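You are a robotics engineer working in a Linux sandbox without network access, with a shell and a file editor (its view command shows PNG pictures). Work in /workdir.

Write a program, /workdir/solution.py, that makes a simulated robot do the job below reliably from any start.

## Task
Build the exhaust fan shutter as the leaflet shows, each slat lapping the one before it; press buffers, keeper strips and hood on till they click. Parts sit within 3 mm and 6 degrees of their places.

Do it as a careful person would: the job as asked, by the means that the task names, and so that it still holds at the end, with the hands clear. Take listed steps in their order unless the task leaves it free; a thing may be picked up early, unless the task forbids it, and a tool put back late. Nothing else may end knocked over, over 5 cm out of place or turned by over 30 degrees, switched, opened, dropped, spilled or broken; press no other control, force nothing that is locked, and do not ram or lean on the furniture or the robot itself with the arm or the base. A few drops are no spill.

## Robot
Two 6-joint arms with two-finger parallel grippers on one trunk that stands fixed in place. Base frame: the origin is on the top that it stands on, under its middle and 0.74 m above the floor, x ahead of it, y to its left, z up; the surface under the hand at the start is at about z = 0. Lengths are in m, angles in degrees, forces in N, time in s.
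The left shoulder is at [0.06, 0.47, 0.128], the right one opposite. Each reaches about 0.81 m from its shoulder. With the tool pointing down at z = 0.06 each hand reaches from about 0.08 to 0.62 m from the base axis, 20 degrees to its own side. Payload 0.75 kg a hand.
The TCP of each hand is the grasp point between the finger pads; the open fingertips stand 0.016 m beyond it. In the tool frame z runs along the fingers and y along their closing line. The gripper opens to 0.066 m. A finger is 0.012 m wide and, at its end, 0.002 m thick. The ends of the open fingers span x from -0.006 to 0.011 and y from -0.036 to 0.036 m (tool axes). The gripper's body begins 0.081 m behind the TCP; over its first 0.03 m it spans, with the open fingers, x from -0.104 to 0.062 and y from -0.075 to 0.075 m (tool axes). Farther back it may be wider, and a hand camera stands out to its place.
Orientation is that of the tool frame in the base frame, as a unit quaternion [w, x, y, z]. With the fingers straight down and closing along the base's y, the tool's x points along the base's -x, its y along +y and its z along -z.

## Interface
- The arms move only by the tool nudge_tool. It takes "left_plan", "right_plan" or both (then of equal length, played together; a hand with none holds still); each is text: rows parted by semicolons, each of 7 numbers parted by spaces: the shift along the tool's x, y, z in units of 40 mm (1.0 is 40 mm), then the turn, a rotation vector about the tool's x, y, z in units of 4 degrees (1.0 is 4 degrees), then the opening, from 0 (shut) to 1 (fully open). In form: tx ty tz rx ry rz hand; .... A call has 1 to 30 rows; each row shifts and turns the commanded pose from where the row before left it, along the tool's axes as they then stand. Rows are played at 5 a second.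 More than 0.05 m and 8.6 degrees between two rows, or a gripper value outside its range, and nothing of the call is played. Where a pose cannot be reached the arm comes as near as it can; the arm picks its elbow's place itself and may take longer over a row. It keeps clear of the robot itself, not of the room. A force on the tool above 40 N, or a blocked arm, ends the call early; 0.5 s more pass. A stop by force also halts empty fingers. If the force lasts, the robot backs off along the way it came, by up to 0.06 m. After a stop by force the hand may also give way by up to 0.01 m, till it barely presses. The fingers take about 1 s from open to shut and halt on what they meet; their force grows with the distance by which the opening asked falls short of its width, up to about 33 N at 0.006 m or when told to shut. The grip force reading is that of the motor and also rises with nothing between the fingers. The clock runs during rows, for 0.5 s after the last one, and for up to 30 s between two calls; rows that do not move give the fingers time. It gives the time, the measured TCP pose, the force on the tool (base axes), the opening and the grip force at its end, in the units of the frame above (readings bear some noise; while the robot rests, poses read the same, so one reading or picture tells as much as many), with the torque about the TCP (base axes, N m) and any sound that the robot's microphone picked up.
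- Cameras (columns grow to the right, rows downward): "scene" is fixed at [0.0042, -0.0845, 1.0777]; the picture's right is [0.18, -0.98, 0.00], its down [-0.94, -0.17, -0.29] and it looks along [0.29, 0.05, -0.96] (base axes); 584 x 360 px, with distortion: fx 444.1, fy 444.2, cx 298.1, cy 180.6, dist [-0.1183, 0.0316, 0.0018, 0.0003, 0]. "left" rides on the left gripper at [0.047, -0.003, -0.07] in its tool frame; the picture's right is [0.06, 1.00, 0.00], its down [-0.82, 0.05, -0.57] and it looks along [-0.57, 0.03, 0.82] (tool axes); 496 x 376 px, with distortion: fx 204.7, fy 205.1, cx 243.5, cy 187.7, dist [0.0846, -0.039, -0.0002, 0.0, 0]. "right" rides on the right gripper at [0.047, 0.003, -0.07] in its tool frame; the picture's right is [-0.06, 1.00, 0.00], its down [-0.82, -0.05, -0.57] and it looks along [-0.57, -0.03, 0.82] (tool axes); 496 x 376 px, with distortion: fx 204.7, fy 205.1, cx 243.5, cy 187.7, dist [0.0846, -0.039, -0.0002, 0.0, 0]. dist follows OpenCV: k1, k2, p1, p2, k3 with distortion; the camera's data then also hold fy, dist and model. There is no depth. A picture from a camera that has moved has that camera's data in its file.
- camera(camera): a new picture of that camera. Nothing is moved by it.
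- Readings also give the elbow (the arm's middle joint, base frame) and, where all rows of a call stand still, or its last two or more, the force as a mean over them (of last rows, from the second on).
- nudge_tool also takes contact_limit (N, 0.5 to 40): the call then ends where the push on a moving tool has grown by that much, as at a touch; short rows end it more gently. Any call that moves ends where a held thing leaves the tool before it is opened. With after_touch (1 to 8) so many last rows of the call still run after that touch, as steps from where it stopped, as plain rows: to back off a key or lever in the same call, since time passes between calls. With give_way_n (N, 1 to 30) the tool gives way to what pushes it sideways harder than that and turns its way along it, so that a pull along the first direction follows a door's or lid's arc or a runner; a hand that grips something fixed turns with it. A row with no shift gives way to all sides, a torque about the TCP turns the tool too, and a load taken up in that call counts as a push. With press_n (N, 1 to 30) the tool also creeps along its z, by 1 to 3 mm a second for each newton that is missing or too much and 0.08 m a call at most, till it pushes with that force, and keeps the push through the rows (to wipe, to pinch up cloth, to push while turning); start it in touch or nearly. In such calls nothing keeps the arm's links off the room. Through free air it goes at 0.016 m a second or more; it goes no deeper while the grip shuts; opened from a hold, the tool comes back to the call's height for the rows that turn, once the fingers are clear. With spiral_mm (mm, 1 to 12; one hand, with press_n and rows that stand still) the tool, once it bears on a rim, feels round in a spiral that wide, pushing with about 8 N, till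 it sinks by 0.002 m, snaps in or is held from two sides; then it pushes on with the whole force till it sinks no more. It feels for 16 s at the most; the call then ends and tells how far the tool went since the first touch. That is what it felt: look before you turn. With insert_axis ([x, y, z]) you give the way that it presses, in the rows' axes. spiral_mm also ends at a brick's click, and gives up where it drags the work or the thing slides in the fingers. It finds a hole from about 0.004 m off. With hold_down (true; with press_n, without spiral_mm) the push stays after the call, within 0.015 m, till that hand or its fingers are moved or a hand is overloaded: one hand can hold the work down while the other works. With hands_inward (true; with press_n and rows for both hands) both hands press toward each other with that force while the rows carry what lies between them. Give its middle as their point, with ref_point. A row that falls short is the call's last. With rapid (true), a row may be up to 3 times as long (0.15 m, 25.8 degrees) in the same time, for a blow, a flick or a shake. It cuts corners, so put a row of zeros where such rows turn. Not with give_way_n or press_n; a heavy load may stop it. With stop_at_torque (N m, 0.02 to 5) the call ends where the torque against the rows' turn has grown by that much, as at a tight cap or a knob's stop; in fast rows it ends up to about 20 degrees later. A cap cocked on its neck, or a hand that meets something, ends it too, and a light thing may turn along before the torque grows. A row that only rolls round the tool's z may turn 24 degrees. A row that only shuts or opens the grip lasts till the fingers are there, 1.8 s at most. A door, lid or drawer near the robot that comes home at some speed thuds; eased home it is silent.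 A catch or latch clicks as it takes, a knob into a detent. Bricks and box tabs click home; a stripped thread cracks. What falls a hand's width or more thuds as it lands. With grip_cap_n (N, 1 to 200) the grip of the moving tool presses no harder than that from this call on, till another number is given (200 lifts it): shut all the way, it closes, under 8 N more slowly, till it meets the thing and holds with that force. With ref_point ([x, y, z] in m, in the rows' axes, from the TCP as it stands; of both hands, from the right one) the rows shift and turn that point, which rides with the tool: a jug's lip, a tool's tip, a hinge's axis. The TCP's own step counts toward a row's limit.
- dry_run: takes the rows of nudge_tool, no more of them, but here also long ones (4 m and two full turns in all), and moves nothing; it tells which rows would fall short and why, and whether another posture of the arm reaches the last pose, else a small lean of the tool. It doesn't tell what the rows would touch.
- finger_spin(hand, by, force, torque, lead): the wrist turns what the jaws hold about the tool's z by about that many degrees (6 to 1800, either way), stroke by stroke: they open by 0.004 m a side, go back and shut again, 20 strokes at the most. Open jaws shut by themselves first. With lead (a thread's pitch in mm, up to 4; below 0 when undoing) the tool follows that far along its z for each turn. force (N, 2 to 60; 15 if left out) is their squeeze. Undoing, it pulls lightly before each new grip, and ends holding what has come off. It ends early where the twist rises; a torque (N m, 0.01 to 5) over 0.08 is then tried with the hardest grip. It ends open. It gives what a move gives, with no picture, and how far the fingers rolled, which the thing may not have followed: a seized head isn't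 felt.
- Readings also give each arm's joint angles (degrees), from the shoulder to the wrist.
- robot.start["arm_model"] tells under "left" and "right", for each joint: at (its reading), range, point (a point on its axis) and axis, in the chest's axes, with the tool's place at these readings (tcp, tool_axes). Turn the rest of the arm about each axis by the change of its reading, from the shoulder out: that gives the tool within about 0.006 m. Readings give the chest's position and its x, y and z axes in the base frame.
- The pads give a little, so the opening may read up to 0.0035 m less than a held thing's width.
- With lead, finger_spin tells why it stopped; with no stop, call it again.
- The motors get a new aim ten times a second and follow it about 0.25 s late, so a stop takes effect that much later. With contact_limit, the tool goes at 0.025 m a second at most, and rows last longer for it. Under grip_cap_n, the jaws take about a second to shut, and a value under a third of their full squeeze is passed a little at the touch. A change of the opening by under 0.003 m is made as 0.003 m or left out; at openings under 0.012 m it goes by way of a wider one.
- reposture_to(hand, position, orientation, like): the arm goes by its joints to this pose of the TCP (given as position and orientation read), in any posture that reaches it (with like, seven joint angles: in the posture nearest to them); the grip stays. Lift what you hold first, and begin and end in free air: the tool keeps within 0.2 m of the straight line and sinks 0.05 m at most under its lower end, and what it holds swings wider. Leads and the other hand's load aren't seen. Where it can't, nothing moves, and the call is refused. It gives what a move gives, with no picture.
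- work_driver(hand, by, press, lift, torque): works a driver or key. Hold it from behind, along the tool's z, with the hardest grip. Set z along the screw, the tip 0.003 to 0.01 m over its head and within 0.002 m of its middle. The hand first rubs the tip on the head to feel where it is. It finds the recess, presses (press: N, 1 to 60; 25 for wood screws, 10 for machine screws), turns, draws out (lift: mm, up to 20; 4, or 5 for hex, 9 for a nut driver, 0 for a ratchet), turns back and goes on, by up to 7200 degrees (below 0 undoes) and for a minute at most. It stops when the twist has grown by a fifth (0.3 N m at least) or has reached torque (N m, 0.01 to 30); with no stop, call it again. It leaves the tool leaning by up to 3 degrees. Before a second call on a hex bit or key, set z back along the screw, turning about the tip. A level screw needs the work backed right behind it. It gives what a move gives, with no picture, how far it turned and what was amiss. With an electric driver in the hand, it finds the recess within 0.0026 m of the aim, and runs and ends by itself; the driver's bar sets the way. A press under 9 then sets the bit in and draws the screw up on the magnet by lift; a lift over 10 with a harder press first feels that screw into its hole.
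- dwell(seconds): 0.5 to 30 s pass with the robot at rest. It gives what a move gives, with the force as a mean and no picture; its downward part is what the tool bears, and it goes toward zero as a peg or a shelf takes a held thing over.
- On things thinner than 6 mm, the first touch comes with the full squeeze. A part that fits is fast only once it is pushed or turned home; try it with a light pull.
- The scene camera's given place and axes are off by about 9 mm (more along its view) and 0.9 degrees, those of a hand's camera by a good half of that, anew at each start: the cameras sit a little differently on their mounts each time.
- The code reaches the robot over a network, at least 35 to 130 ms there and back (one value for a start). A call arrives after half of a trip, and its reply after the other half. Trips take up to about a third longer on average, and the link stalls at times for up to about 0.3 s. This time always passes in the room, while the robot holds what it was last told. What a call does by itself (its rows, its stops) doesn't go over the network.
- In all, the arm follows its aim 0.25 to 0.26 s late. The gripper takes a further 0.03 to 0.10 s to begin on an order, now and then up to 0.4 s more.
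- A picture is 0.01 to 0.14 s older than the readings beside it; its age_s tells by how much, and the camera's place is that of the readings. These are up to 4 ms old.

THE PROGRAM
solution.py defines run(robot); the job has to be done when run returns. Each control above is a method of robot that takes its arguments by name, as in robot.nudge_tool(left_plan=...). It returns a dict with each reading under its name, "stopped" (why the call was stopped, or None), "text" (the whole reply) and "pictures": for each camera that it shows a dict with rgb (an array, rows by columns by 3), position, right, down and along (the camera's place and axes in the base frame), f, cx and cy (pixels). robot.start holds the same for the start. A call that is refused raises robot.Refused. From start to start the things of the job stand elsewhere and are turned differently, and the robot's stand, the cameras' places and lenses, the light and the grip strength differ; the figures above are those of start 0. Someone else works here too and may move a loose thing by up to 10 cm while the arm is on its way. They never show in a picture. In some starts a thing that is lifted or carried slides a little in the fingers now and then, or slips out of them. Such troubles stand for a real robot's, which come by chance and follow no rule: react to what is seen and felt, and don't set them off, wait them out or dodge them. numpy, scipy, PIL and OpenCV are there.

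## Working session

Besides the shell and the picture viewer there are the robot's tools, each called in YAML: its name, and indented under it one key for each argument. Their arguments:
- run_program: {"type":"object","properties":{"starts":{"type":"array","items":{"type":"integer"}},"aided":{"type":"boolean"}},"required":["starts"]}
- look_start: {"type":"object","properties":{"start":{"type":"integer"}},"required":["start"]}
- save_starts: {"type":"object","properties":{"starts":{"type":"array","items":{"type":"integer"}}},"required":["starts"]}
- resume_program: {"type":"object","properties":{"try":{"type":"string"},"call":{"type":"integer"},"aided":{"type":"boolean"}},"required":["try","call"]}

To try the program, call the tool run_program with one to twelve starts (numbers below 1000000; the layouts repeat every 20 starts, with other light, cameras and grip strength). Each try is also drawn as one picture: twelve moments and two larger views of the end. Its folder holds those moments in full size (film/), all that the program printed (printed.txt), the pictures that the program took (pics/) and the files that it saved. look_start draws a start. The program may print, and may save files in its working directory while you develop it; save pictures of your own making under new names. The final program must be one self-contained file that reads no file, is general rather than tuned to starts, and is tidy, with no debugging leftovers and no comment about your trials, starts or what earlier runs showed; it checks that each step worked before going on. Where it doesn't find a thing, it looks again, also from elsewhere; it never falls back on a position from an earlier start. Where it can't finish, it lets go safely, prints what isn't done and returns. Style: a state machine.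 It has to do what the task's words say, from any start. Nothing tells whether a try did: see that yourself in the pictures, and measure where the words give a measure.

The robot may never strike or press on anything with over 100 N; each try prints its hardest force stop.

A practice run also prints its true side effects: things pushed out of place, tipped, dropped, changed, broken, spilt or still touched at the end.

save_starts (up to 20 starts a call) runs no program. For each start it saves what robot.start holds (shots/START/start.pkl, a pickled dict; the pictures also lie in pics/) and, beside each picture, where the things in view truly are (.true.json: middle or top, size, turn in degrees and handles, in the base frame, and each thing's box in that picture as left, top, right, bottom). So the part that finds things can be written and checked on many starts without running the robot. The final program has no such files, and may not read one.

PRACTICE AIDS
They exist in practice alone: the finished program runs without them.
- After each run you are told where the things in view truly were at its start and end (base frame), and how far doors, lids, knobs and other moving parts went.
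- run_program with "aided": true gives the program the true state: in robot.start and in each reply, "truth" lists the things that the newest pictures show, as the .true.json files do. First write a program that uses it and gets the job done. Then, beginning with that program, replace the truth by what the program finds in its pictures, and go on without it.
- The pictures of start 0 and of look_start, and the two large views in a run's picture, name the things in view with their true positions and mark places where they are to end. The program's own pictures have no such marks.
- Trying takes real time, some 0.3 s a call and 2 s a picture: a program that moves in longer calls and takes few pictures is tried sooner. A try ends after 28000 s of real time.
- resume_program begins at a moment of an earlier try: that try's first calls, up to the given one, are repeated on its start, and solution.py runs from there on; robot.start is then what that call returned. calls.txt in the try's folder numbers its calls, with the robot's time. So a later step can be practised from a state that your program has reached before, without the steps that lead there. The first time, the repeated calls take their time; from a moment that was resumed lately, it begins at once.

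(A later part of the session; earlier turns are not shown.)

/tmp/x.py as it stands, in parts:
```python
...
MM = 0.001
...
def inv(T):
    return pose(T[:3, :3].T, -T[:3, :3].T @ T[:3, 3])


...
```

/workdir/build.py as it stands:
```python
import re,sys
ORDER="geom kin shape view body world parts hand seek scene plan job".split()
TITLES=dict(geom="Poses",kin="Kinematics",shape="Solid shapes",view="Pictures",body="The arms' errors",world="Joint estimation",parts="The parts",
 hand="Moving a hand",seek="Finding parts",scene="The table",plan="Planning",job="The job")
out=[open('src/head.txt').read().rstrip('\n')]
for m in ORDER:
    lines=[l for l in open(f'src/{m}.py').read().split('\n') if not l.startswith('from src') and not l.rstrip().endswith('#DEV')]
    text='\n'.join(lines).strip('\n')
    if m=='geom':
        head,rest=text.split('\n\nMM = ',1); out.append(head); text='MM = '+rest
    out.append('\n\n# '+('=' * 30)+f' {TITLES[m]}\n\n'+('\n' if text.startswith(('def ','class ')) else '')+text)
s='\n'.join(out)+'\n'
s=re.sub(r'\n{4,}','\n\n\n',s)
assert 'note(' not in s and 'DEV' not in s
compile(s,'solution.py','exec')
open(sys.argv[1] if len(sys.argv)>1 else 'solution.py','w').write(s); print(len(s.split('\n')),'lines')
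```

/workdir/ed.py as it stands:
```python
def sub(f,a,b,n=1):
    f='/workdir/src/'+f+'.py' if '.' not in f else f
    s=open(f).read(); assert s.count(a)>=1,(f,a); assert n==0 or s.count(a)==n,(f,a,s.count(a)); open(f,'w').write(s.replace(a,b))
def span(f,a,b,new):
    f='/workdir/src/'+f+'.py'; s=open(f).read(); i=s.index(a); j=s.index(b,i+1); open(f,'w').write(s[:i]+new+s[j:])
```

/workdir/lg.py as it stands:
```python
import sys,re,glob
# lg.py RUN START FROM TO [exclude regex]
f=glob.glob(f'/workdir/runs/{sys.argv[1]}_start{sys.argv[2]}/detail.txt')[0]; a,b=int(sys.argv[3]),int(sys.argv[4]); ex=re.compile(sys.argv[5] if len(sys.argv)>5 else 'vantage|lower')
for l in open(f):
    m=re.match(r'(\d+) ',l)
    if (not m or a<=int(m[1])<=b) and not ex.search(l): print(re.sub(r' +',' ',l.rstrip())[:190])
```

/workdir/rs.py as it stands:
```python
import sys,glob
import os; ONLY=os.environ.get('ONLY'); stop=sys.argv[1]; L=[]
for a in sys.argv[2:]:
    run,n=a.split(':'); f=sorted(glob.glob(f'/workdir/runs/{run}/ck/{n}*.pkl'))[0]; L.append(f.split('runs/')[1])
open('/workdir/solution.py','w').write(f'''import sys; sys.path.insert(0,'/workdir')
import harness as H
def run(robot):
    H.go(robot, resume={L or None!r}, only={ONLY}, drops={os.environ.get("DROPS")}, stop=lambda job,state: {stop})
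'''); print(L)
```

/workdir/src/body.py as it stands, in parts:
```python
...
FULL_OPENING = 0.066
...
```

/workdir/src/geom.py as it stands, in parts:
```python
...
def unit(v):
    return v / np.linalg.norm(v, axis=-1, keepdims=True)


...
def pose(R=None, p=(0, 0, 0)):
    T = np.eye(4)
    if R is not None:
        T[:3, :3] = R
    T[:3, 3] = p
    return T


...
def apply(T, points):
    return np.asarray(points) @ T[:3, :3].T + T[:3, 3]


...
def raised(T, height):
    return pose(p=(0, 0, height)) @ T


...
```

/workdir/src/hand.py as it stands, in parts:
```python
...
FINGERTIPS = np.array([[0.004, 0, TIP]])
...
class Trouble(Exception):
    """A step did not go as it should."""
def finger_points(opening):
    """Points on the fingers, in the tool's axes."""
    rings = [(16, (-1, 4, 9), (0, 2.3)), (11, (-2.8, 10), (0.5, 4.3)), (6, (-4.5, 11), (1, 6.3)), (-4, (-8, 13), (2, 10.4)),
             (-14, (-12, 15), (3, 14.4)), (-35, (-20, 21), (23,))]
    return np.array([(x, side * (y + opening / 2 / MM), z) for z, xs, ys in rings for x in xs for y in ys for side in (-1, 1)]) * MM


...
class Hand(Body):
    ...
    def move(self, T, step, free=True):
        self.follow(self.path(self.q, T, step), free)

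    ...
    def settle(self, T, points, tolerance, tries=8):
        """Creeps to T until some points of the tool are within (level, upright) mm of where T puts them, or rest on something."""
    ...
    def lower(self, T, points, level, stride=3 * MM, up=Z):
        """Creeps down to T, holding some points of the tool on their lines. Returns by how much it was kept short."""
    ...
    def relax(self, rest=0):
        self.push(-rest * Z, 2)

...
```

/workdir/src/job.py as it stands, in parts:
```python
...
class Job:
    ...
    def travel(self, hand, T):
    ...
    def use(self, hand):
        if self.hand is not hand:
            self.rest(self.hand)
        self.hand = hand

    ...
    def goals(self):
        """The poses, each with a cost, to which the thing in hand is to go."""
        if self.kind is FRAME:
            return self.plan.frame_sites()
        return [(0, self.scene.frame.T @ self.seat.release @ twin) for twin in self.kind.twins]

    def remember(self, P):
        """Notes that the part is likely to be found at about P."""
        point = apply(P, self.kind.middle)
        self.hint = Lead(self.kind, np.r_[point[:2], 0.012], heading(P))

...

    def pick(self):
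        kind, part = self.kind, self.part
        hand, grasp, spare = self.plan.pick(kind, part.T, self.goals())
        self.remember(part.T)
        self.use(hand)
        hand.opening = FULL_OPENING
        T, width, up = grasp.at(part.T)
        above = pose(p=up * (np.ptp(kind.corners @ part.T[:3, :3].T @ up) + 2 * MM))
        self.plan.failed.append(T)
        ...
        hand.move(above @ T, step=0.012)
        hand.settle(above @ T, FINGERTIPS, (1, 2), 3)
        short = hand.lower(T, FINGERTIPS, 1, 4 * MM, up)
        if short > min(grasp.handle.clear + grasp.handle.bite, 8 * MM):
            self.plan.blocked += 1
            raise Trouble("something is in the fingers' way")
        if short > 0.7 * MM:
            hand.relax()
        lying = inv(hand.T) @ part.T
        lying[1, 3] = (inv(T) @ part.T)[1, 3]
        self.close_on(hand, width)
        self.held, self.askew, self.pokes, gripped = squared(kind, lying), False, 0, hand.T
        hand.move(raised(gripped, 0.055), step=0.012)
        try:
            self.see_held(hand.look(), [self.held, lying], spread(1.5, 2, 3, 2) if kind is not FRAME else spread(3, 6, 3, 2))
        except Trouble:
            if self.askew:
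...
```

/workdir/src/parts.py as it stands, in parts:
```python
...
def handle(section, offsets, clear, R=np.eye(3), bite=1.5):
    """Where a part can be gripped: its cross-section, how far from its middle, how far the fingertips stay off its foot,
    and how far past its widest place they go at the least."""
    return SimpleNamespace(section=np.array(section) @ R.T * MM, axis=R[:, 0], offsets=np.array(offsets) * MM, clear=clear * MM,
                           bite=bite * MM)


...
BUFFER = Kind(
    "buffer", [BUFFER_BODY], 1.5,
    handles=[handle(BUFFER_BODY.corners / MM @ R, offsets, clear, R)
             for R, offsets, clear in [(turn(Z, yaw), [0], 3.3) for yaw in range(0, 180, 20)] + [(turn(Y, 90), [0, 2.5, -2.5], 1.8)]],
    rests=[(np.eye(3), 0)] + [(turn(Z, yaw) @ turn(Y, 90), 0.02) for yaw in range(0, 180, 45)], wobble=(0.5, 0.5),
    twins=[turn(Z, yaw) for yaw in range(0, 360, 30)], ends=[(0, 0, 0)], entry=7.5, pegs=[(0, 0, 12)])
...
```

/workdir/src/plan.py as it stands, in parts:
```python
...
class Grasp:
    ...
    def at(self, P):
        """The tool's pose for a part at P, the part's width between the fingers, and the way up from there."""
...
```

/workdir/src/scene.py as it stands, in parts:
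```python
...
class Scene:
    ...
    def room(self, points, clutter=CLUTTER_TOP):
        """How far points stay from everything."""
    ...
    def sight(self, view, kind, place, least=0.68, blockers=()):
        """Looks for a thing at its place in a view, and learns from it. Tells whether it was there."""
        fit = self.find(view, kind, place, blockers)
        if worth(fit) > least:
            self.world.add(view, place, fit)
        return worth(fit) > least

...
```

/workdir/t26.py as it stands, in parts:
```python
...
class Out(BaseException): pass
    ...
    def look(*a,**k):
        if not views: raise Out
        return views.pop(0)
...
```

View /workdir/v/m.png

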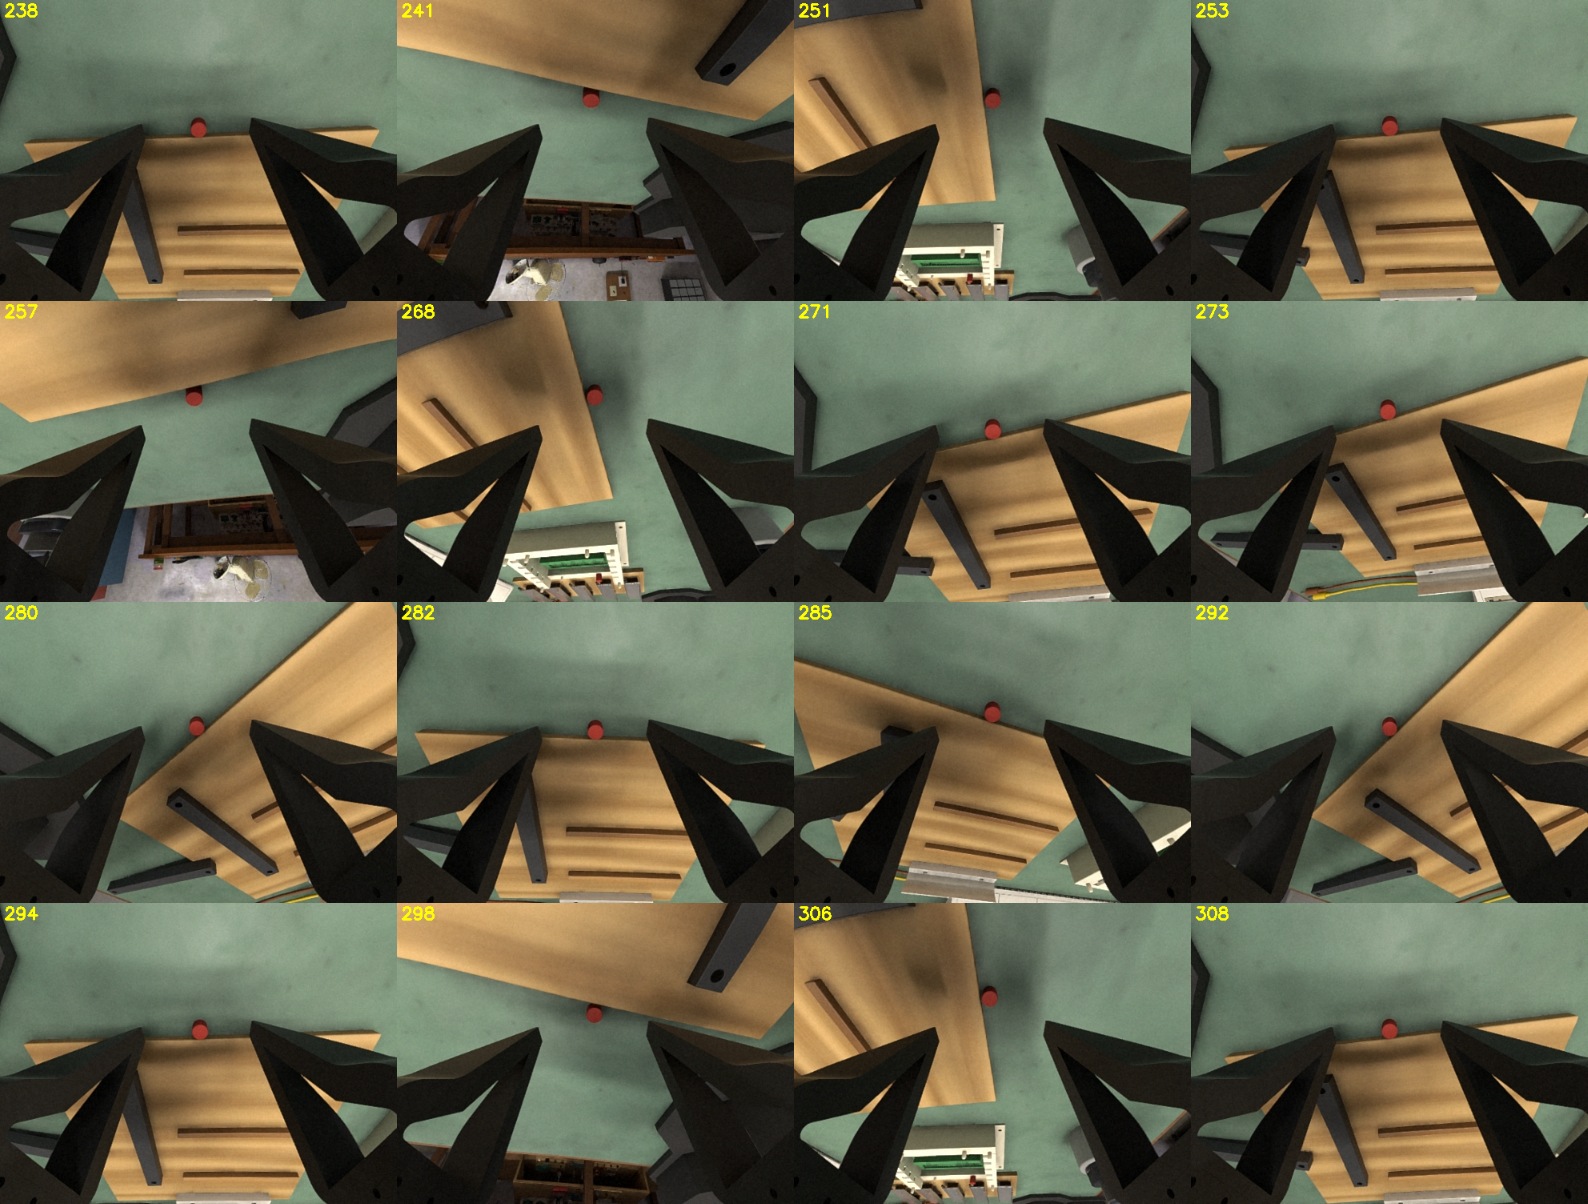

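```bash
cd /workdir && cat harness.py | head -120 && cat > p13.py <<'EOF'
from ed import *
span('job','''    def pick(self):''','''        lying = inv(hand.T) @ part.T''','''    def reach_down(self, T, up, above, handle):
        """Lowers the open fingers to T, round the part. A buffer that is close to something is tried a little off its middle, too."""
        hand, least = self.hand, min(handle.clear + handle.bite, 8 * MM)
        along = 3 * MM * unit(np.cross(T[:3, 1], up))
        asides = sorted((along, -along), key=lambda aside: -self.scene.room(apply(T, finger_points(hand.opening)) + 2 * aside).sum())
        for aside in [0 * along] + asides * (self.kind is BUFFER):
            aim = pose(p=aside) @ T
            hand.move(above @ aim, step=0.012)
            hand.settle(above @ aim, FINGERTIPS, (1, 2), 3)
            short = hand.lower(aim, FINGERTIPS, 1, 4 * MM, up)
            if short > 0.7 * MM:
                hand.relax()
            if short < least + (self.plan.blocked > 0 and self.kind is BUFFER) * 2 * MM:
                return
        self.plan.blocked += 1
        raise Trouble("something is in the fingers' way")

    def pick(self):
        kind, part = self.kind, self.part
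        hand, grasp, spare = self.plan.pick(kind, part.T, self.goals())
        self.remember(part.T)
        self.use(hand)
        hand.opening = FULL_OPENING
        T, width, up = grasp.at(part.T)
        above = pose(p=up * (np.ptp(kind.corners @ part.T[:3, :3].T @ up) + 2 * MM))
        self.plan.failed.append(T)
        self.travel(hand, raised(above @ T, 0.02))
        if not self.scene.sight(hand.look(), kind, part, 0.6):
            self.views, self.hint = [], None
            raise Trouble("it is not where it was")
        T, width, up = grasp.at(part.T)
        hand.opening = min(width + spare, FULL_OPENING)
        self.reach_down(T, up, above, grasp.handle)
''')
EOF
python p13.py && sed -n '/def reach_down/,/def route/p' src/job.py
```

```text
"""Dev harness: logs, overlays and checkpoints for the Job."""
import sys,os,pickle,time,hashlib,io,traceback
sys.path.insert(0,'/workdir')
from src.job import *
import src.job as J
from dev import draw,U
np.set_printoptions(linewidth=200,suppress=True,precision=2)
KINDS=dict(FRAME=FRAME,SCREEN=SCREEN,BUFFER=BUFFER,SLAT=SLAT,KEEPER=KEEPER,HOOD=HOOD)
os.makedirs('/workdir/store',exist_ok=True)
class Tap:
    def __init__(s,robot,n=0): s.r=robot; s.start=robot.start; s.Refused=robot.Refused; s.n=n; s.truth=robot.start.get('truth'); s.t=robot.start.get('t')
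    def __getattr__(s,name):
        def f(**k):
            s.n+=1; out=getattr(s.r,name)(**k); s.truth=out.get('truth') or s.truth; s.t=out.get('t',s.t)
            if name=='nudge_tool': S.moves.append((s.n,k,{a:b for a,b in out.items() if a not in('pictures','truth')}))
            odd=[l for l in out['text'].split('\n') if l and not l.startswith(('left','right','t:','chest','camera','stops so far'))]
            if (odd or out.get('stopped')) and name!='camera': say('    !',out.get('stopped'),' | '.join(odd)[:400])
            return out
        return f
def revive(cls,d,gain):
    v=cls.__new__(cls); v.changes=None; v.known={}; v.__dict__.update(d); v.maps={}; v.image=cv2.GaussianBlur((v.rgb*gain).astype(np.float32),(0,0),0.6); return v
class P(pickle.Pickler):
    def persistent_id(s,o):
        if isinstance(o,Tap): return 'robot'
        if isinstance(o,Kind): return [k for k in KINDS if KINDS[k] is o][0]
        if isinstance(o,np.ndarray) and o.dtype==np.uint8 and o.size>50000:
            f='/workdir/store/'+hashlib.md5(o.tobytes()).hexdigest()+'.png'
            if not os.path.exists(f): cv2.imwrite(f,o)
            return f
    def reducer_override(s,o):
        if isinstance(o,View): return revive,(View,{k:v for k,v in o.__dict__.items() if k not in('image','maps')},o.stance.body.gain)
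        return NotImplemented
def dump(o,f):
    import gzip
    with gzip.open(f,'wb',1) as g: P(g).dump(o)
def load(f,robot=None):
    import gzip
    class Q(pickle.Unpickler):
        def persistent_load(s,i): return robot if i=='robot' else KINDS[i] if i in KINDS else cv2.imread(i,-1)
    o=Q(gzip.open(f,'rb')).load()
    if isinstance(o[0],Job) and not hasattr(o[0].scene,'cloth'): s=o[0].scene; s.cloth=np.zeros_like(s.mat); s.heap_room=np.ones(s.mat.shape)
    return o
S=SimpleNamespace(moves=[],tap=None,log=None,k=0,stop=None,t0=time.time())
class Stop(BaseException): pass
def say(*w):
    line=' '.join('%.3g'%x if isinstance(x,(float,np.floating)) else str(x).replace('\n','') for x in w)
    print(S.tap.n if S.tap else '',line,file=S.log or sys.stdout,flush=True)
def out(*w):
    w=list(w)
    if w[0]=='STATE':
        job=w[2]; say('STATE',w[1],job.kind.name,len(job.scene.seated),'t=%s real=%d'%(S.tap.t,time.time()-S.t0))
        dump((job,w[1]),'ck/%04d_%s.pkl'%(S.tap.n,w[1]))
        if S.stop and S.stop(job,w[1]): raise Stop
        return
    if w[0]=='TRACE':
        if not isinstance(w[1],Trouble): print(traceback.format_exc(limit=-3)); say(traceback.format_exc())
        return
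    if 'TRUE' in [x for x in w if isinstance(x,str)]:
        i=[k for k,x in enumerate(w) if isinstance(x,str) and x=='TRUE'][0]; kind,T,v=w[i+1:i+4]; m=apply(T,kind.middle)
        w=w[:i]+['at',np.round(m*1e3).astype(int).tolist(),round(heading(T)),round(tilt(T))]
        ts=[t for t in (S.tap and S.tap.truth or []) if t['name'].split()[-1]==kind.name.split()[-1] and 'centre' in t]
        if ts:
            t=min(ts,key=lambda t:np.linalg.norm(np.array(t['centre'])-m)); w+=['true',np.round(np.array(t['centre'])*1e3).astype(int).tolist(),round(t.get('yaw',0)),round(t.get('tilt',0))]
        if S.tap:
            S.k+=1; cv2.imwrite('dbg/%04d_%d_%s.jpg'%(S.tap.n,S.k,w[0].strip()),draw(v,[(kind.shape,inv(v.camera)@T)],2)[:,:,::-1])
            dump((v,[kind,T,ts]),'dbg/%04d_%d_%s.pkl'%(S.tap.n,S.k,w[0].strip()))
        return say(*w)
    vs=[i for i,x in enumerate(w) if isinstance(x,View)]
    if vs:
        i=vs[0]; v=w[i]; rest=w[i+1:]; w=w[:i]; items=[]
        if rest:
            kind,fit=rest[:2]
            if fit is None: w.append('no fit')
            else:
                w.append('W%.2f m%.2f w%.2f c%.2f s%.1f n%d'%(worth(fit),fit.match,fit.weakest,fit.colour,fit.strain,fit.count)); items=[(kind.shape,fit.T)]
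                if len(rest)>2: w.append(np.round(both(v.camera[:3,:3])@gap(fit.T,rest[2])*U,1))
        if S.tap:
            S.k+=1; cv2.imwrite('dbg/%04d_%d_%s.jpg'%(S.tap.n,S.k,w[0].strip()),draw(v,items,2)[:,:,::-1])
            dump((v,rest),'dbg/%04d_%d_%s.pkl'%(S.tap.n,S.k,w[0].strip()))
    say(*w)
note.out=out
def dropper(job,robot,chance=1.0,most=1,late=0.6,kinds=None,seed=0):
    rng=np.random.default_rng(int(abs(robot.start['left_position'][0])*1e6)+seed); count={}
    def travel(self,hand,T):
        key=(self.kind.name,len(self.scene.seated))
        carrying=hand is self.hand and self.held is not None and np.linalg.norm(T[:3,3]-hand.T[:3,3])>0.05
        if not carrying or count.get(key,0)>=most or rng.random()>chance or kinds and self.kind.name.split()[-1] not in kinds: return old(self,hand,T)
        count[key]=count.get(key,0)+1
        way=self.plan.route(hand,T,apply(self.held,self.kind.corners))
        d=np.r_[0,np.cumsum(np.linalg.norm(np.diff([hand.tool(q)[:3,3] for q in way],axis=0),axis=1))]
        share=rng.uniform(0.5,1) if rng.random()<late else rng.uniform(0,1)
        cut=int(np.clip(np.searchsorted(d,share*d[-1])-2,1,len(way)-2))
        hand.follow(way[:cut]); hand.opening=min(hand.width+0.02,FULL_OPENING); hand.follow((way[cut:]+[way[-1]]*3)[:3]); hand.grip(0)
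        say('DROP',key,round(share,2),hand.T[:3,3].round(3)); raise Trouble('dropped on purpose')
    old=Job.travel; Job.travel=travel
def go(robot,resume=None,stop=None,tweak=None,only=None,drops=None):
    if only:
        SEATS[:]=[SEATS[i] for i in only]; old=Scene.is_loose
        Scene.is_loose=lambda s,l: old(s,l) and not(l.kind is HOOD and l.point[1]>0.2)
    for d in('ck','dbg'): os.makedirs(d,exist_ok=True)
    S.log=open('detail.txt','w'); S.stop=stop; S.t0=time.time()
    if isinstance(resume,(list,tuple)):
        def far(f):
            job,_=load('/workdir/runs/'+f); st=robot.start; d=0
            for h in job.hands:
                if h.side+'_position' in st: d+=np.abs(np.array(st[h.side+'_position'])-h.reply[h.side+'_position']).sum()*(h is job.hand)
                elif h.side in st.get('pictures',{}): d+=np.abs(np.array(st['pictures'][h.side]['position'])-(h.read_pose(h.reply)@h.told_mount)[:3,3]).sum()
            return d
        resume=min(resume,key=far); print('resumed',resume)
    S.tap=Tap(robot,int(os.path.basename(resume)[:4]) if resume else 0)
    J.print=lambda *w:(print(S.tap.n,*w),say('PRINT',*w))
    job,state=load('/workdir/runs/'+resume,S.tap) if resume else (Job(S.tap),'begin')
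    for k,v in dict(overview=None,askew=False,site=0).items(): job.__dict__.setdefault(k,v)
    if drops: dropper(job,robot,**drops)
    if tweak: state=tweak(job,state) or state
    try: job.run(state)
    except Stop: pass
    except Exception: traceback.print_exc(limit=-3,file=sys.stdout); say(traceback.format_exc())
    pickle.dump(S.moves,open('moves.pkl','wb'))
    print('end: seated',len(job.scene.seated),'calls',S.tap.n,'t',S.tap.t,'real',int(time.time()-S.t0),'cpu',int(time.process_time()),'MB',__import__('resource').getrusage(0).ru_maxrss//1024)
    def reach_down(self, T, up, above, handle):
        """Lowers the open fingers to T, round the part. A buffer that is close to something is tried a little off its middle, too."""
        hand, least = self.hand, min(handle.clear + handle.bite, 8 * MM)
        along = 3 * MM * unit(np.cross(T[:3, 1], up))
        asides = sorted((along, -along), key=lambda aside: -self.scene.room(apply(T, finger_points(hand.opening)) + 2 * aside).sum())
        for aside in [0 * along] + asides * (self.kind is BUFFER):
            aim = pose(p=aside) @ T
            hand.move(above @ aim, step=0.012)
            hand.settle(above @ aim, FINGERTIPS, (1, 2), 3)
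            short = hand.lower(aim, FINGERTIPS, 1, 4 * MM, up)
            if short > 0.7 * MM:
                hand.relax()
            if short < least + (self.plan.blocked > 0 and self.kind is BUFFER) * 2 * MM:
                return
        self.plan.blocked += 1
        raise Trouble("something is in the fingers' way")

    def pick(self):
        kind, part = self.kind, self.part
        hand, grasp, spare = self.plan.pick(kind, part.T, self.goals())
        self.remember(part.T)
        self.use(hand)
        hand.opening = FULL_OPENING
        T, width, up = grasp.at(part.T)
        above = pose(p=up * (np.ptp(kind.corners @ part.T[:3, :3].T @ up) + 2 * MM))
        self.plan.failed.append(T)
        self.travel(hand, raised(above @ T, 0.02))
        if not self.scene.sight(hand.look(), kind, part, 0.6):
            self.views, self.hint = [], None
            raise Trouble("it is not where it was")
        T, width, up = grasp.at(part.T)
        hand.opening = min(width + spare, FULL_OPENING)
        self.reach_down(T, up, above, grasp.handle)
        lying = inv(hand.T) @ part.T
        lying[1, 3] = (inv(T) @ part.T)[1, 3]
        self.close_on(hand, width)
        self.held, self.askew, self.pokes, gripped = squared(kind, lying), False, 0, hand.T
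        hand.move(raised(gripped, 0.055), step=0.012)
        try:
            self.see_held(hand.look(), [self.held, lying], spread(1.5, 2, 3, 2) if kind is not FRAME else spread(3, 6, 3, 2))
        except Trouble:
            if self.askew:
                self.lay_down(gripped)
            raise
        self.plan.failed.pop()
        self.plan.blocked = 0
        return "route"

    def route(self):
```

```bash
cd /workdir && python rs.py False && python - <<'EOF'
import cv2,glob,numpy as np,json
ims=[]
for run in ('043_start606','043_start608'):
    fs=sorted(glob.glob(f'/workdir/runs/{run}/pics/*.png'))
    print(run,[f.split('/')[-1][:-4] for f in fs[-36:]])
    for f in fs[-30:]:
        im=cv2.imread(f); cv2.putText(im,f.split('/')[-1][:5],(5,30),0,1,(0,255,255),2); ims.append(cv2.resize(im,None,fx=0.4,fy=0.4))
cv2.imwrite('/workdir/v/m.png',np.vstack([np.hstack(ims[i:i+10]) for i in range(0,60,10)]))
EOF
grep -h "left the tool" runs/04*/printed.txt runs/03[5-9]*/printed.txt | cut -c1-100 | sort | uniq -c | sort -rn | head -40
```

```text
[]
043_start606 ['671_right', '676_right', '680_right', '688_right', '696_right', '699_right', '702_right', '704_right', '706_right', '714_right', '716_right', '725_right', '732_right', '736_right', '743_right', '753_right', '764_right', '766_right', '768_right', '771_right', '775_right', '790_right', '795_right', '797_right', '799_right', '810_right', '813_right', '816_left', '823_left', '826_left', '835_left', '842_left', '850_left', '862_left', '872_left', '887_right']
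043_start608 ['477_right', '485_right', '488_right', '495_right', '500_right', '506_right', '514_right', '525_right', '527_right', '529_right', '531_right', '533_right', '545_right', '547_right', '557_right', '564_right', '574_right', '585_right', '603_left', '605_left', '608_right', '611_right', '614_right', '631_right', '636_right', '638_right', '641_right', '653_right', '656_right', '659_left', '666_left', '668_left', '677_left', '687_left', '697_left', '711_right']
      1 slat, pick: the left arm was stopped: stopped in row 7 (left hand): the held thing left the tool; th
      1 slat, insert: the left arm was stopped: stopped in row 2 (left hand): the held thing left the tool; 
      1 keeper strip, set_down: the right arm was stopped: stopped in row 20 (right hand): the held thing le
      1 keeper strip, insert: the right arm was stopped: stopped in row 4 (right hand): the held thing left 
      1 keeper strip, insert: the right arm was stopped: stopped in row 13 (right hand): the held thing left
      1 hood, insert: the right arm was stopped: stopped in row 22 (right hand): the held thing left the too
      1 hood, hand_over: the right arm was stopped: stopped in row 6 (right hand): the held thing left the t
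      1 hood, hand_over: the right arm was stopped: stopped in row 29 (right hand): the held thing left the 
      1 buffer, insert: the right arm was stopped: stopped in row 8 (right hand): the held thing left the to
      1 680 hood, release: the right arm was stopped: stopped in row 3 (right hand): the held thing left the
      1 598 keeper strip, insert: the right arm was stopped: stopped in row 13 (right hand): the held thing 
      1 596 hood, hand_over: the right arm was stopped: stopped in row 16 (right hand): the held thing left 
      1 544 keeper strip, insert: the right arm was stopped: stopped in row 6 (right hand): the held thing l
      1 539 keeper strip, insert: the right arm was stopped: stopped in row 15 (right hand): the held thing 
      1 493 keeper strip, insert: the right arm was stopped: stopped in row 10 (right hand): the held thing 
      1 476 slat, insert: the left arm was stopped: stopped in row 4 (left hand): the held thing left the to
      1 473 keeper strip, pick: the right arm was stopped: stopped in row 7 (right hand): the held thing lef
      1 462 slat, insert: the left arm was stopped: stopped in row 10 (left hand): the held thing left the t
      1 358 slat, pick: the left arm was stopped: stopped in row 7 (left hand): the held thing left the tool
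      1 316 buffer, insert: the right arm was stopped: stopped in row 10 (right hand): the held thing left t
      1 245 slat, pick: the left arm was stopped: stopped in row 7 (left hand): the held thing left the tool
      1 232 buffer, set_down: the left arm was stopped: stopped in row 18 (left hand): the held thing left t
```

View /workdir/v/m.png

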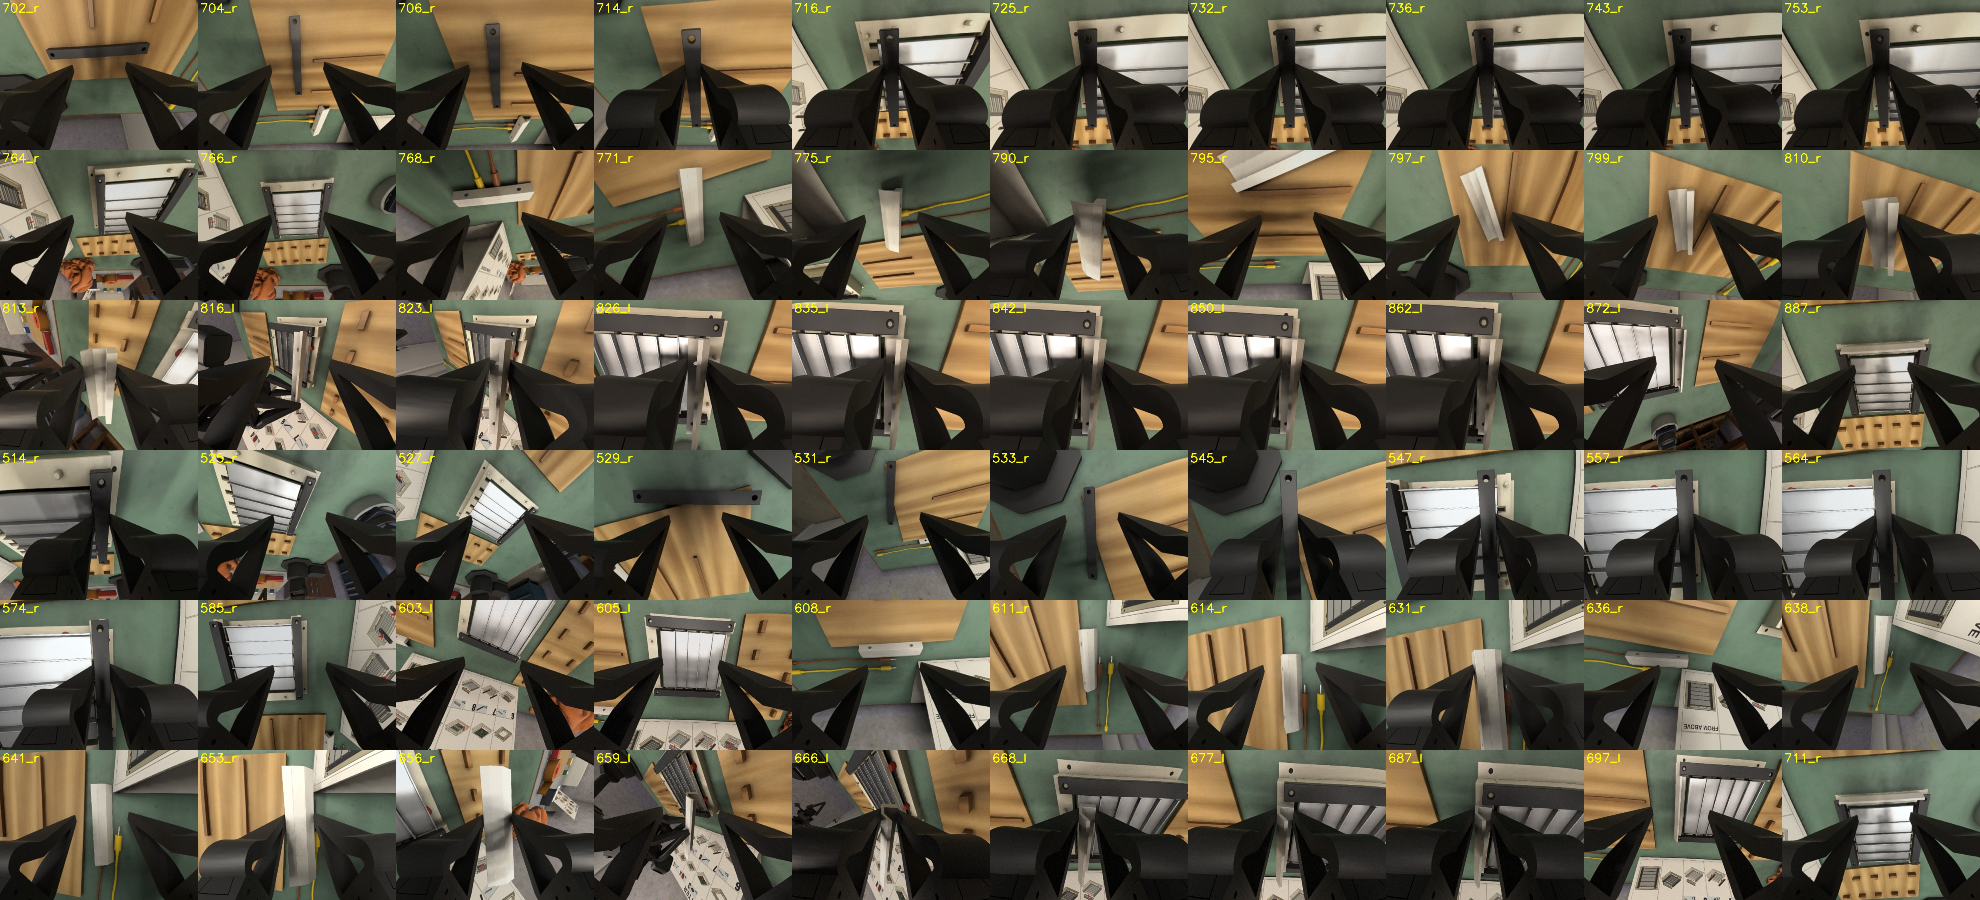

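```bash
cd /workdir && python rs.py 'len(job.scene.seated)>=3' && cat solution.py
```

```text
[]
import sys; sys.path.insert(0,'/workdir')
import harness as H
def run(robot):
    H.go(robot, resume=None, only=None, drops=None, stop=lambda job,state: len(job.scene.seated)>=3)
```

run_program:
  starts: [601,610]

```text
start 601: the program ran to its end; ended at 473 s after 259 calls; force stops 0; side effects: none; picture: runs/044_start601/film.png
truly, at the start (base frame, m): shutter frame middle [0.259, 0.019, 0.022], turned -9.0 degrees; shutter slat middle [0.175, 0.256, 0.024], turned -93.0 degrees; shutter slat middle [0.239, 0.253, 0.024], turned -93.0 degrees; shutter slat middle [0.302, 0.249, 0.024], turned -93.0 degrees; shutter slat middle [0.366, 0.246, 0.024], turned -93.0 degrees; shutter slat middle [0.43, 0.243, 0.024], turned -93.0 degrees; insect screen middle [0.315, -0.205, 0.024], turned -90.0 degrees; rubber buffer middle [0.172, -0.2, 0.015], turned -166.0 degrees; rubber buffer middle [0.153, -0.253, 0.006], turned 3.0 degrees; keeper strip middle [0.275, -0.317, 0.015], turned -90.0 degrees; keeper strip middle [0.282, -0.451, 0.011], turned -15.0 degrees; rain hood middle [0.425, -0.225, 0.027], turned -90.0 degrees; trim board middle [0.3, -0.255, 0.008], turned -90.0 degrees; brown plug middle [0.475, -0.268, 0.006], turned 0.0 degrees; slat board middle [0.303, 0.249, 0.011], turned -93.0 degrees; yellow plug middle [0.504, -0.268, 0.006], turned 0.0 degrees
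truly, at the end (base frame, m): shutter frame middle [0.269, 0.047, 0.022], turned -179.0 degrees; shutter slat middle [0.175, 0.256, 0.024], turned -93.0 degrees; shutter slat middle [0.239, 0.253, 0.024], turned -93.0 degrees; shutter slat middle [0.302, 0.249, 0.024], turned -93.0 degrees; shutter slat middle [0.366, 0.246, 0.024], turned -93.0 degrees; shutter slat middle [0.43, 0.243, 0.024], turned -93.0 degrees; insect screen middle [0.269, 0.046, 0.012], turned 1.0 degrees; rubber buffer middle [0.228, 0.125, 0.025], turned 135.0 degrees; rubber buffer middle [0.308, 0.126, 0.025], turned -116.0 degrees; keeper strip middle [0.275, -0.317, 0.015], turned -90.0 degrees; keeper strip middle [0.282, -0.451, 0.011], turned -15.0 degrees; rain hood middle [0.425, -0.225, 0.027], turned -90.0 degrees; slat board middle [0.303, 0.249, 0.011], turned -93.0 degrees; leaflet middle [0.59, 0.003, 0.133], turned -88.0 degrees; orange work shirt middle [0.502, 0.492, 0.044], its own corners (two of the hem, then the upper outer ends) [[0.51, 0.398, 0.003], [0.483, 0.503, 0.002], [0.631, 0.411, 0.012], [0.443, 0.423, 0.001]], the middle of its top edge [0.534, 0.602, 0.004], 12% lying open; trim board middle [0.3, -0.255, 0.008], turned -90.0 degrees
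end: seated 3 calls 259 t 473.3 real 717 cpu 98 MB 274

start 610: the program ran to its end; ended at 723 s after 404 calls; force stops 0; side effects: none; picture: runs/044_start610/film.png
truly, at the start (base frame, m): shutter frame middle [0.366, 0.022, 0.022], turned -94.0 degrees; shutter slat middle [0.214, 0.265, 0.024], turned -89.0 degrees; shutter slat middle [0.278, 0.266, 0.024], turned -89.0 degrees; shutter slat middle [0.342, 0.268, 0.024], turned -89.0 degrees; shutter slat middle [0.406, 0.269, 0.024], turned -89.0 degrees; shutter slat middle [0.47, 0.271, 0.024], turned -89.0 degrees; insect screen middle [0.328, -0.218, 0.024], turned -134.0 degrees; rubber buffer middle [0.199, -0.201, 0.006], turned 99.0 degrees; rubber buffer middle [0.207, -0.428, 0.006], turned 143.0 degrees; keeper strip middle [0.4, -0.417, 0.006], turned 88.0 degrees; keeper strip middle [0.245, -0.37, 0.015], turned 92.0 degrees; rain hood middle [0.485, -0.269, 0.012], turned 92.0 degrees; slat board middle [0.343, 0.268, 0.011], turned -89.0 degrees; trim board middle [0.35, -0.255, 0.008], turned -90.0 degrees; leaflet middle [0.639, 0.094, 0.133], turned -91.0 degrees; brown plug middle [0.525, -0.268, 0.006], turned 0.0 degrees
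truly, at the end (base frame, m): shutter frame middle [0.28, 0.041, 0.022], turned -179.0 degrees; shutter slat middle [0.214, 0.265, 0.024], turned -89.0 degrees; shutter slat middle [0.278, 0.266, 0.024], turned -89.0 degrees; shutter slat middle [0.342, 0.268, 0.024], turned -89.0 degrees; shutter slat middle [0.406, 0.269, 0.024], turned -89.0 degrees; shutter slat middle [0.47, 0.271, 0.024], turned -89.0 degrees; insect screen middle [0.28, 0.04, 0.012], turned -179.0 degrees; rubber buffer middle [0.239, 0.119, 0.025], turned -8.0 degrees; rubber buffer middle [0.319, 0.121, 0.025], turned 5.0 degrees; keeper strip middle [0.4, -0.417, 0.006], turned 88.0 degrees; keeper strip middle [0.245, -0.37, 0.015], turned 92.0 degrees; rain hood middle [0.485, -0.269, 0.012], turned 92.0 degrees; slat board middle [0.343, 0.268, 0.011], turned -89.0 degrees; leaflet middle [0.639, 0.094, 0.133], turned -91.0 degrees; orange work shirt middle [0.552, 0.492, 0.044], its own corners (two of the hem, then the upper outer ends) [[0.56, 0.398, 0.003], [0.533, 0.502, 0.002], [0.681, 0.411, 0.012], [0.493, 0.423, 0.001]], the middle of its top edge [0.584, 0.602, 0.004], 12% lying open; trim board middle [0.35, -0.255, 0.008], turned -90.0 degrees
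185 buffer, pick: it is not where it was
329 buffer, find: not found
end: seated 3 calls 404 t 722.9 real 1086 cpu 155 MB 273
```

```bash
cd /workdir && python lg.py 044 601 195 259 'sight|vantage' | cut -c1-170; echo; python lg.py 044 610 160 345 'lower|vantage|press|off|held' | cut -c1-190
```

```text
195 lower 1.09 [ 0.2 1.37 1.42 -2. -0.77 -0.42] F [-1.9 -6.7 3.2]
196 lower 1.01 [ 0.24 1.54 1.33 -1.94 -0.83 -0.26] F [-1. -6.4 3.7]
197 held W0.87 m0.91 w0.79 c0.89 s0.8 n24 [ 0.1 -0. -0.4 0.3 0.2 -0. ]
197 off [[-0.1, 0.8, 0.4]]
197 STATE release buffer 1 t=375.7 real=555
198 press 12 [-2.2 -2.8 7.4] [229.99 111.15 37.73]
199 ! None heard: snap
199 press 20 [ 0.6 0.1 11.7] [229.98 111.05 36.64]
202 STATE check buffer 1 t=384.4 real=570
204 seated W0.96 m0.98 w0.97 c0.94 s0.8 n30 [-0.2 0.4 1. -0.1 -0.1 -0. ]
204 check [[0.0, 0.0, 0.0]] 0 True
204 STATE next_part buffer 2 t=387.2 real=576
206 STATE find buffer 2 t=390.6 real=584
206 leads [(0.84, [0.144, -0.254])]
208 examine buffer 0.834 0 0.963 [97, 96, 80, 72, 46, 45] at [145, -258, 4] -4 1
210 examine buffer 0.88 0 0.951 [96, 95, 95, 77, 73, 72, 72] at [145, -258, 5] -1 0
210 hollow -2
210 check [[157.9, 377.4, -19.8]] 0.528 False
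210 STATE pick buffer 2 t=403.9 real=600
210 pick right 7.09 1 0 -20 0 0 0.007
215 lower 9.35 [-0.73 -0.03 9.34 -0.47 0.37 0.14] F [0.1 0.9 0.2]
216 lower 6.32 [ 0.5 0.03 6.3 -0.5 0.35 -0.11] F [-0.4 0.1 7.1]
217 lower 6.04 [ 0.59 0.24 6.02 -0.55 0.45 -0.34] F [ 0.1 -3. 22.1]
223 lower 10.6 [ 0.2 0.21 10.59 0.22 -0.4 0.26] F [ 0.5 -0.6 1.2]
224 lower 5.8 [-0.35 -0.31 5.8 -0.28 -0.07 0.46] F [-0.8 -2. 0.7]
225 lower 2.31 [-0.26 0.87 2.3 -0.35 -0.1 0.57] F [-1.5 -1.6 8.3]
226 lower 1.94 [-0.73 0.79 1.93 -0.49 0.03 0.49] F [-1.3 -0.9 7.3]
228 grip 10.6 11.9
230 held W0.89 m0.96 w0.90 c0.78 s1.7 n47 [ 0.1 0.3 0.7 1. -1.5 0. ]
230 STATE route buffer 2 t=435.5 real=639
230 route 0.752 12.2
230 STATE insert buffer 2 t=435.5 real=639
232 held W0.97 m0.99 w0.99 c0.93 s0.9 n49 [-0. -0.2 0.1 1.1 -0.3 -0. ]
232 off [[0.9, -0.4, 37.3]]
241 held W0.89 m0.93 w0.83 c0.87 s0.4 n49 [-0. -0.1 0.1 0.5 -0. -0. ]
241 off [[-0.1, -0.9, 12.1]]
246 held W0.92 m0.96 w0.91 c0.83 s0.6 n49 [-0. -0.1 0.1 0.7 -0. -0. ]
246 off [[0.1, 0.2, 9.8]]
247 lower 5.51 [-0.16 -1.77 5.59 1.48 0.05 0.82] F [-2.4 -4.3 1.4]
248 lower 3.57 [-0.43 -1.53 3.64 1.3 0.29 0.53] F [-1.3 -3.8 0.9]
249 lower 1.26 [ 0.24 -0.57 1.33 1.35 0.48 0.14] F [-2.8 -8. 2.9]
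250 lower 1.27 [ 0.34 -0.47 1.34 1.34 0.48 0.14] F [-4.4 -7.6 3.1]
251 lower 0.897 [ 1.17 1.26 1. 1.86 0.35 -0.35] F [-0.5 -2.1 9.8]
252 held W0.89 m0.94 w0.85 c0.87 s1.8 n49 [-0.1 -0.3 0.1 -2.5 0.5 0. ]
252 off [[-0.1, -0.1, 1.1]]
252 STATE release buffer 2 t=461.8 real=693
253 press 12 [-1.5 -1.3 11.1] [307.31 123.35 42.86]
254 ! None heard: snap
254 press 20 [-1.6 -4.3 14.4] [306.6 122.77 41.77]
257 STATE check buffer 2 t=471.1 real=712
259 seated W0.95 m0.98 w0.98 c0.88 s0.6 n35 [-0. 0. -0.6 -0.4 0.1 -0. ]
259 check [[0.0, 0.0, 0.0]] 0 True
259 STATE next_part buffer 3 t=473.3 real=717

160 sight frame W0.87 m0.88 w0.70 c1.00 s0.4 n199 [ 0.3 0.2 -0. 0. -0. -0. ]
164 sight frame W0.89 m0.89 w0.79 c1.00 s0.3 n288 [ 0.1 -0.3 -0.1 -0.1 -0. 0. ]
172 sight frame W0.86 m0.87 w0.71 c0.97 s0.6 n161 [ 0.1 0.1 0.1 0.1 -0.1 -0.1]
172 STATE release insect screen 0 t=319.4 real=490
175 STATE check insect screen 0 t=325.6 real=496
177 sight frame W0.91 m0.91 w0.82 c1.00 s0.7 n558 [-0.5 0.3 -0.5 0. 0.1 0.1]
177 seated W0.77 m0.87 w0.80 c0.57 s0.8 n344 [-0. 0.5 -1.1 -0. 0.1 0. ]
177 check [[-0.0, -0.5, -1.0], [0.1, -0.6, -1.2]] 0.0788 False
177 STATE next_part insect screen 1 t=328.3 real=500
179 sight frame W0.86 m0.87 w0.71 c1.00 s0.8 n536 [-0.4 0.3 0.6 0.1 0.1 -0.1]
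179 STATE find buffer 1 t=331.5 real=504
179 leads [(0.77, [0.202, -0.424]), (0.76, [0.192, -0.202])]
181 examine buffer 0.771 0 0.93 [94, 94, 79, 71, 67, 43] at [202, -426, 3] -3 2
183 examine buffer 0.669 0 0.92 [92, 92, 92, 71, 70, 67, 46] at [202, -425, 3] 2 1
183 sight buffer W0.92 m0.95 w0.94 c0.84 s1.2 n33 [ 0.3 1.1 0.5 0.7 -1.7 6.9]
183 sight buffer W0.94 m0.99 w0.98 c0.80 s0.8 n37 [-0.4 -1.2 0. -1.2 0.2 -3.7]
183 hollow -1.74
183 check [[40.6, 549.9, -19.8]] 2.05 False
183 STATE pick buffer 1 t=342.8 real=519
183 pick right 1.84 -1 0 20 0 0 0.013
185 sight buffer W0.01 m0.00 w0.02 c0.00 s0.0 n59 [ 0. -0. -0. 0. -0. -0.]
185 PRINT buffer, pick: it is not where it was
185 STATE recover buffer 1 t=347.6 real=524
187 STATE survey buffer 1 t=350.6 real=527
208 STATE find buffer 1 t=380.6 real=570
208 leads [(0.77, [0.192, -0.198])]
211 examine buffer 0.841 0 0.889 [89, 89, 88, 86, 54, 51] at [194, -198, 8] 10 89
213 examine buffer 0.884 0 0.85 [88, 88, 87, 87, 87, 72, 68] at [193, -199, 7] 38 92
213 sight buffer W0.88 m0.92 w0.91 c0.76 s0.4 n63 [-0.4 0.1 0.6 0.4 -0.4 0.2]
213 sight buffer W0.93 m0.96 w0.95 c0.83 s0.7 n61 [ 0.6 0.9 0.2 -0.2 0.9 1.3]
215 sight buffer W0.89 m0.95 w0.95 c0.74 s1.5 n64 [ 0.6 0. -1. 0.2 -0.9 0.2]
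218 sight buffer W0.62 m0.72 w0.55 c0.50 s1.4 n66 [-0.1 0.1 -0.8 -0.1 0.9 -0.4]
221 sight buffer W0.89 m0.95 w0.94 c0.73 s1.1 n64 [ 0.4 0.2 -0.4 0.2 -0.6 0.1]
221 hollow -1.44
221 check [[38.5, 322.0, -12.0]] 92.5 False
221 STATE pick buffer 1 t=419.7 real=623
221 pick right 21.5 -1 0.0025 0 0 0 0.013
223 sight buffer W0.89 m0.91 w0.90 c0.82 s0.2 n65 [-0.1 -0.1 0.1 -0. 0. 0. ]
230 grip 10.8 11.9
232 STATE route buffer 1 t=437.0 real=648
232 route inf 21.1
232 STATE set_down buffer 1 t=437.0 real=649
232 parking 14.3 [[ 1. -0. 0. 0.16] [-0. -0.99 0.1 -0.2 ] [ 0. -0.1 -0.99 0.02] [ 0. 0. 0. 1. ]]
244 STATE find buffer 1 t=459.5 real=689
244 leads []
246 examine buffer 0.872 0 0.9 [91, 91, 88, 87, 83, 75] at [166, -193, 6] 1 88
248 examine buffer 0.843 0 0.881 [90, 90, 90, 90, 89, 69, 61] at [166, -193, 7] 0 88
248 sight buffer W0.92 m0.95 w0.94 c0.84 s0.4 n64 [-0. 0.1 1.1 -0. -0.3 0.5]
248 sight buffer W0.93 m0.98 w0.97 c0.80 s0.3 n61 [ 0. 0.1 -0.7 -0.1 0.2 -0.6]
251 sight buffer W0.80 m0.93 w0.90 c0.53 s2.6 n68 [-0.8 -0. -1.1 0. 2.1 -0.1]
251 hollow -1
251 check [[78.1, 317.1, -12.9]] 88.7 False
251 STATE pick buffer 1 t=485.2 real=731
251 pick right 15.6 1 0 28 0 0 0.013
254 sight buffer W0.92 m0.96 w0.96 c0.80 s0.7 n51 [0.2 0.3 0.6 0.1 0. 0.1]
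261 grip 10.8 11.9
263 STATE route buffer 1 t=507.0 real=769
263 route inf 13.8
263 STATE set_down buffer 1 t=507.0 real=769
263 parking 5.07 [[ 0.77 -0. -0.64 0.17] [-0. -1. 0. -0.14] [-0.64 0. -0.77 0.02] [ 0. 0. 0. 1. ]]
275 STATE find buffer 1 t=528.2 real=802
275 leads []
277 examine buffer 0.856 0 0.827 [82, 82, 71, 67, 67, 63] at [167, -144, 4] -4 1
279 examine buffer 0.832 0 0.924 [87, 87, 87, 66, 64, 63, 62] at [167, -144, 5] -5 1
279 sight buffer W0.93 m0.97 w0.97 c0.83 s1.0 n67 [-0.2 -0.7 1.4 -1. -0.8 3.8]
279 sight buffer W0.82 m0.92 w0.89 c0.55 s0.5 n67 [-0.1 0.6 -0.7 0.6 0.2 0.9]
279 hollow -2
279 check [[70.1, 268.9, -19.3]] 0.77 False
279 STATE pick buffer 1 t=540.1 real=821
279 pick right 1.98 -1 0 20 0 0 0.013
281 sight buffer W0.97 m0.99 w0.99 c0.92 s0.6 n60 [ 0.2 -0. 0.4 0.2 0.2 -0.6]
287 grip 10.8 11.9
289 STATE route buffer 1 t=556.3 real=843
289 route 0.654 12.1
289 STATE insert buffer 1 t=556.3 real=843
291 sight frame W0.87 m0.88 w0.72 c1.00 s0.5 n195 [ 0.5 -0.3 -0.1 -0. 0. 0. ]
300 sight frame W0.84 m0.86 w0.64 c1.00 s0.6 n181 [ 0.3 -0.1 -0.2 -0. -0.1 -0. ]
307 sight frame W0.87 m0.89 w0.73 c1.00 s0.7 n175 [-0. -0. -0.2 -0. -0.1 -0. ]
314 sight frame W0.88 m0.89 w0.72 c1.00 s0.5 n168 [ 0. -0.2 0.1 -0.1 -0.1 -0. ]
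320 sight frame W0.86 m0.88 w0.73 c1.00 s2.2 n163 [ 0.3 0.4 0.5 -0. 0.4 -0.1]
320 STATE release buffer 1 t=588.8 real=901
322 ! None heard: snap
325 STATE check buffer 1 t=597.2 real=914
327 sight frame W0.88 m0.88 w0.77 c1.00 s0.9 n497 [-0.5 -1.7 -0.4 0.1 0. 0.6]
327 seated W0.89 m0.96 w0.96 c0.69 s0.4 n30 [-0.3 0.3 0.1 -0.2 -0.1 -0. ]
327 check [[0.0, 0.0, 0.0]] 0 True
327 STATE next_part buffer 2 t=600.0 real=918
329 sight frame W0.85 m0.82 w0.76 c1.00 s0.4 n509 [-0.2 0.2 -0. -0. -0. 0. ]
329 STATE find buffer 2 t=603.3 real=923
329 leads []
329 PRINT buffer, find: not found
329 STATE recover buffer 2 t=603.3 real=925
331 STATE survey buffer 2 t=608.2 real=930
```

```bash
cd /workdir && python build.py && cp solution.py old/solution_045.py && cp -r src old/src_045
```

```text
2280 lines
```

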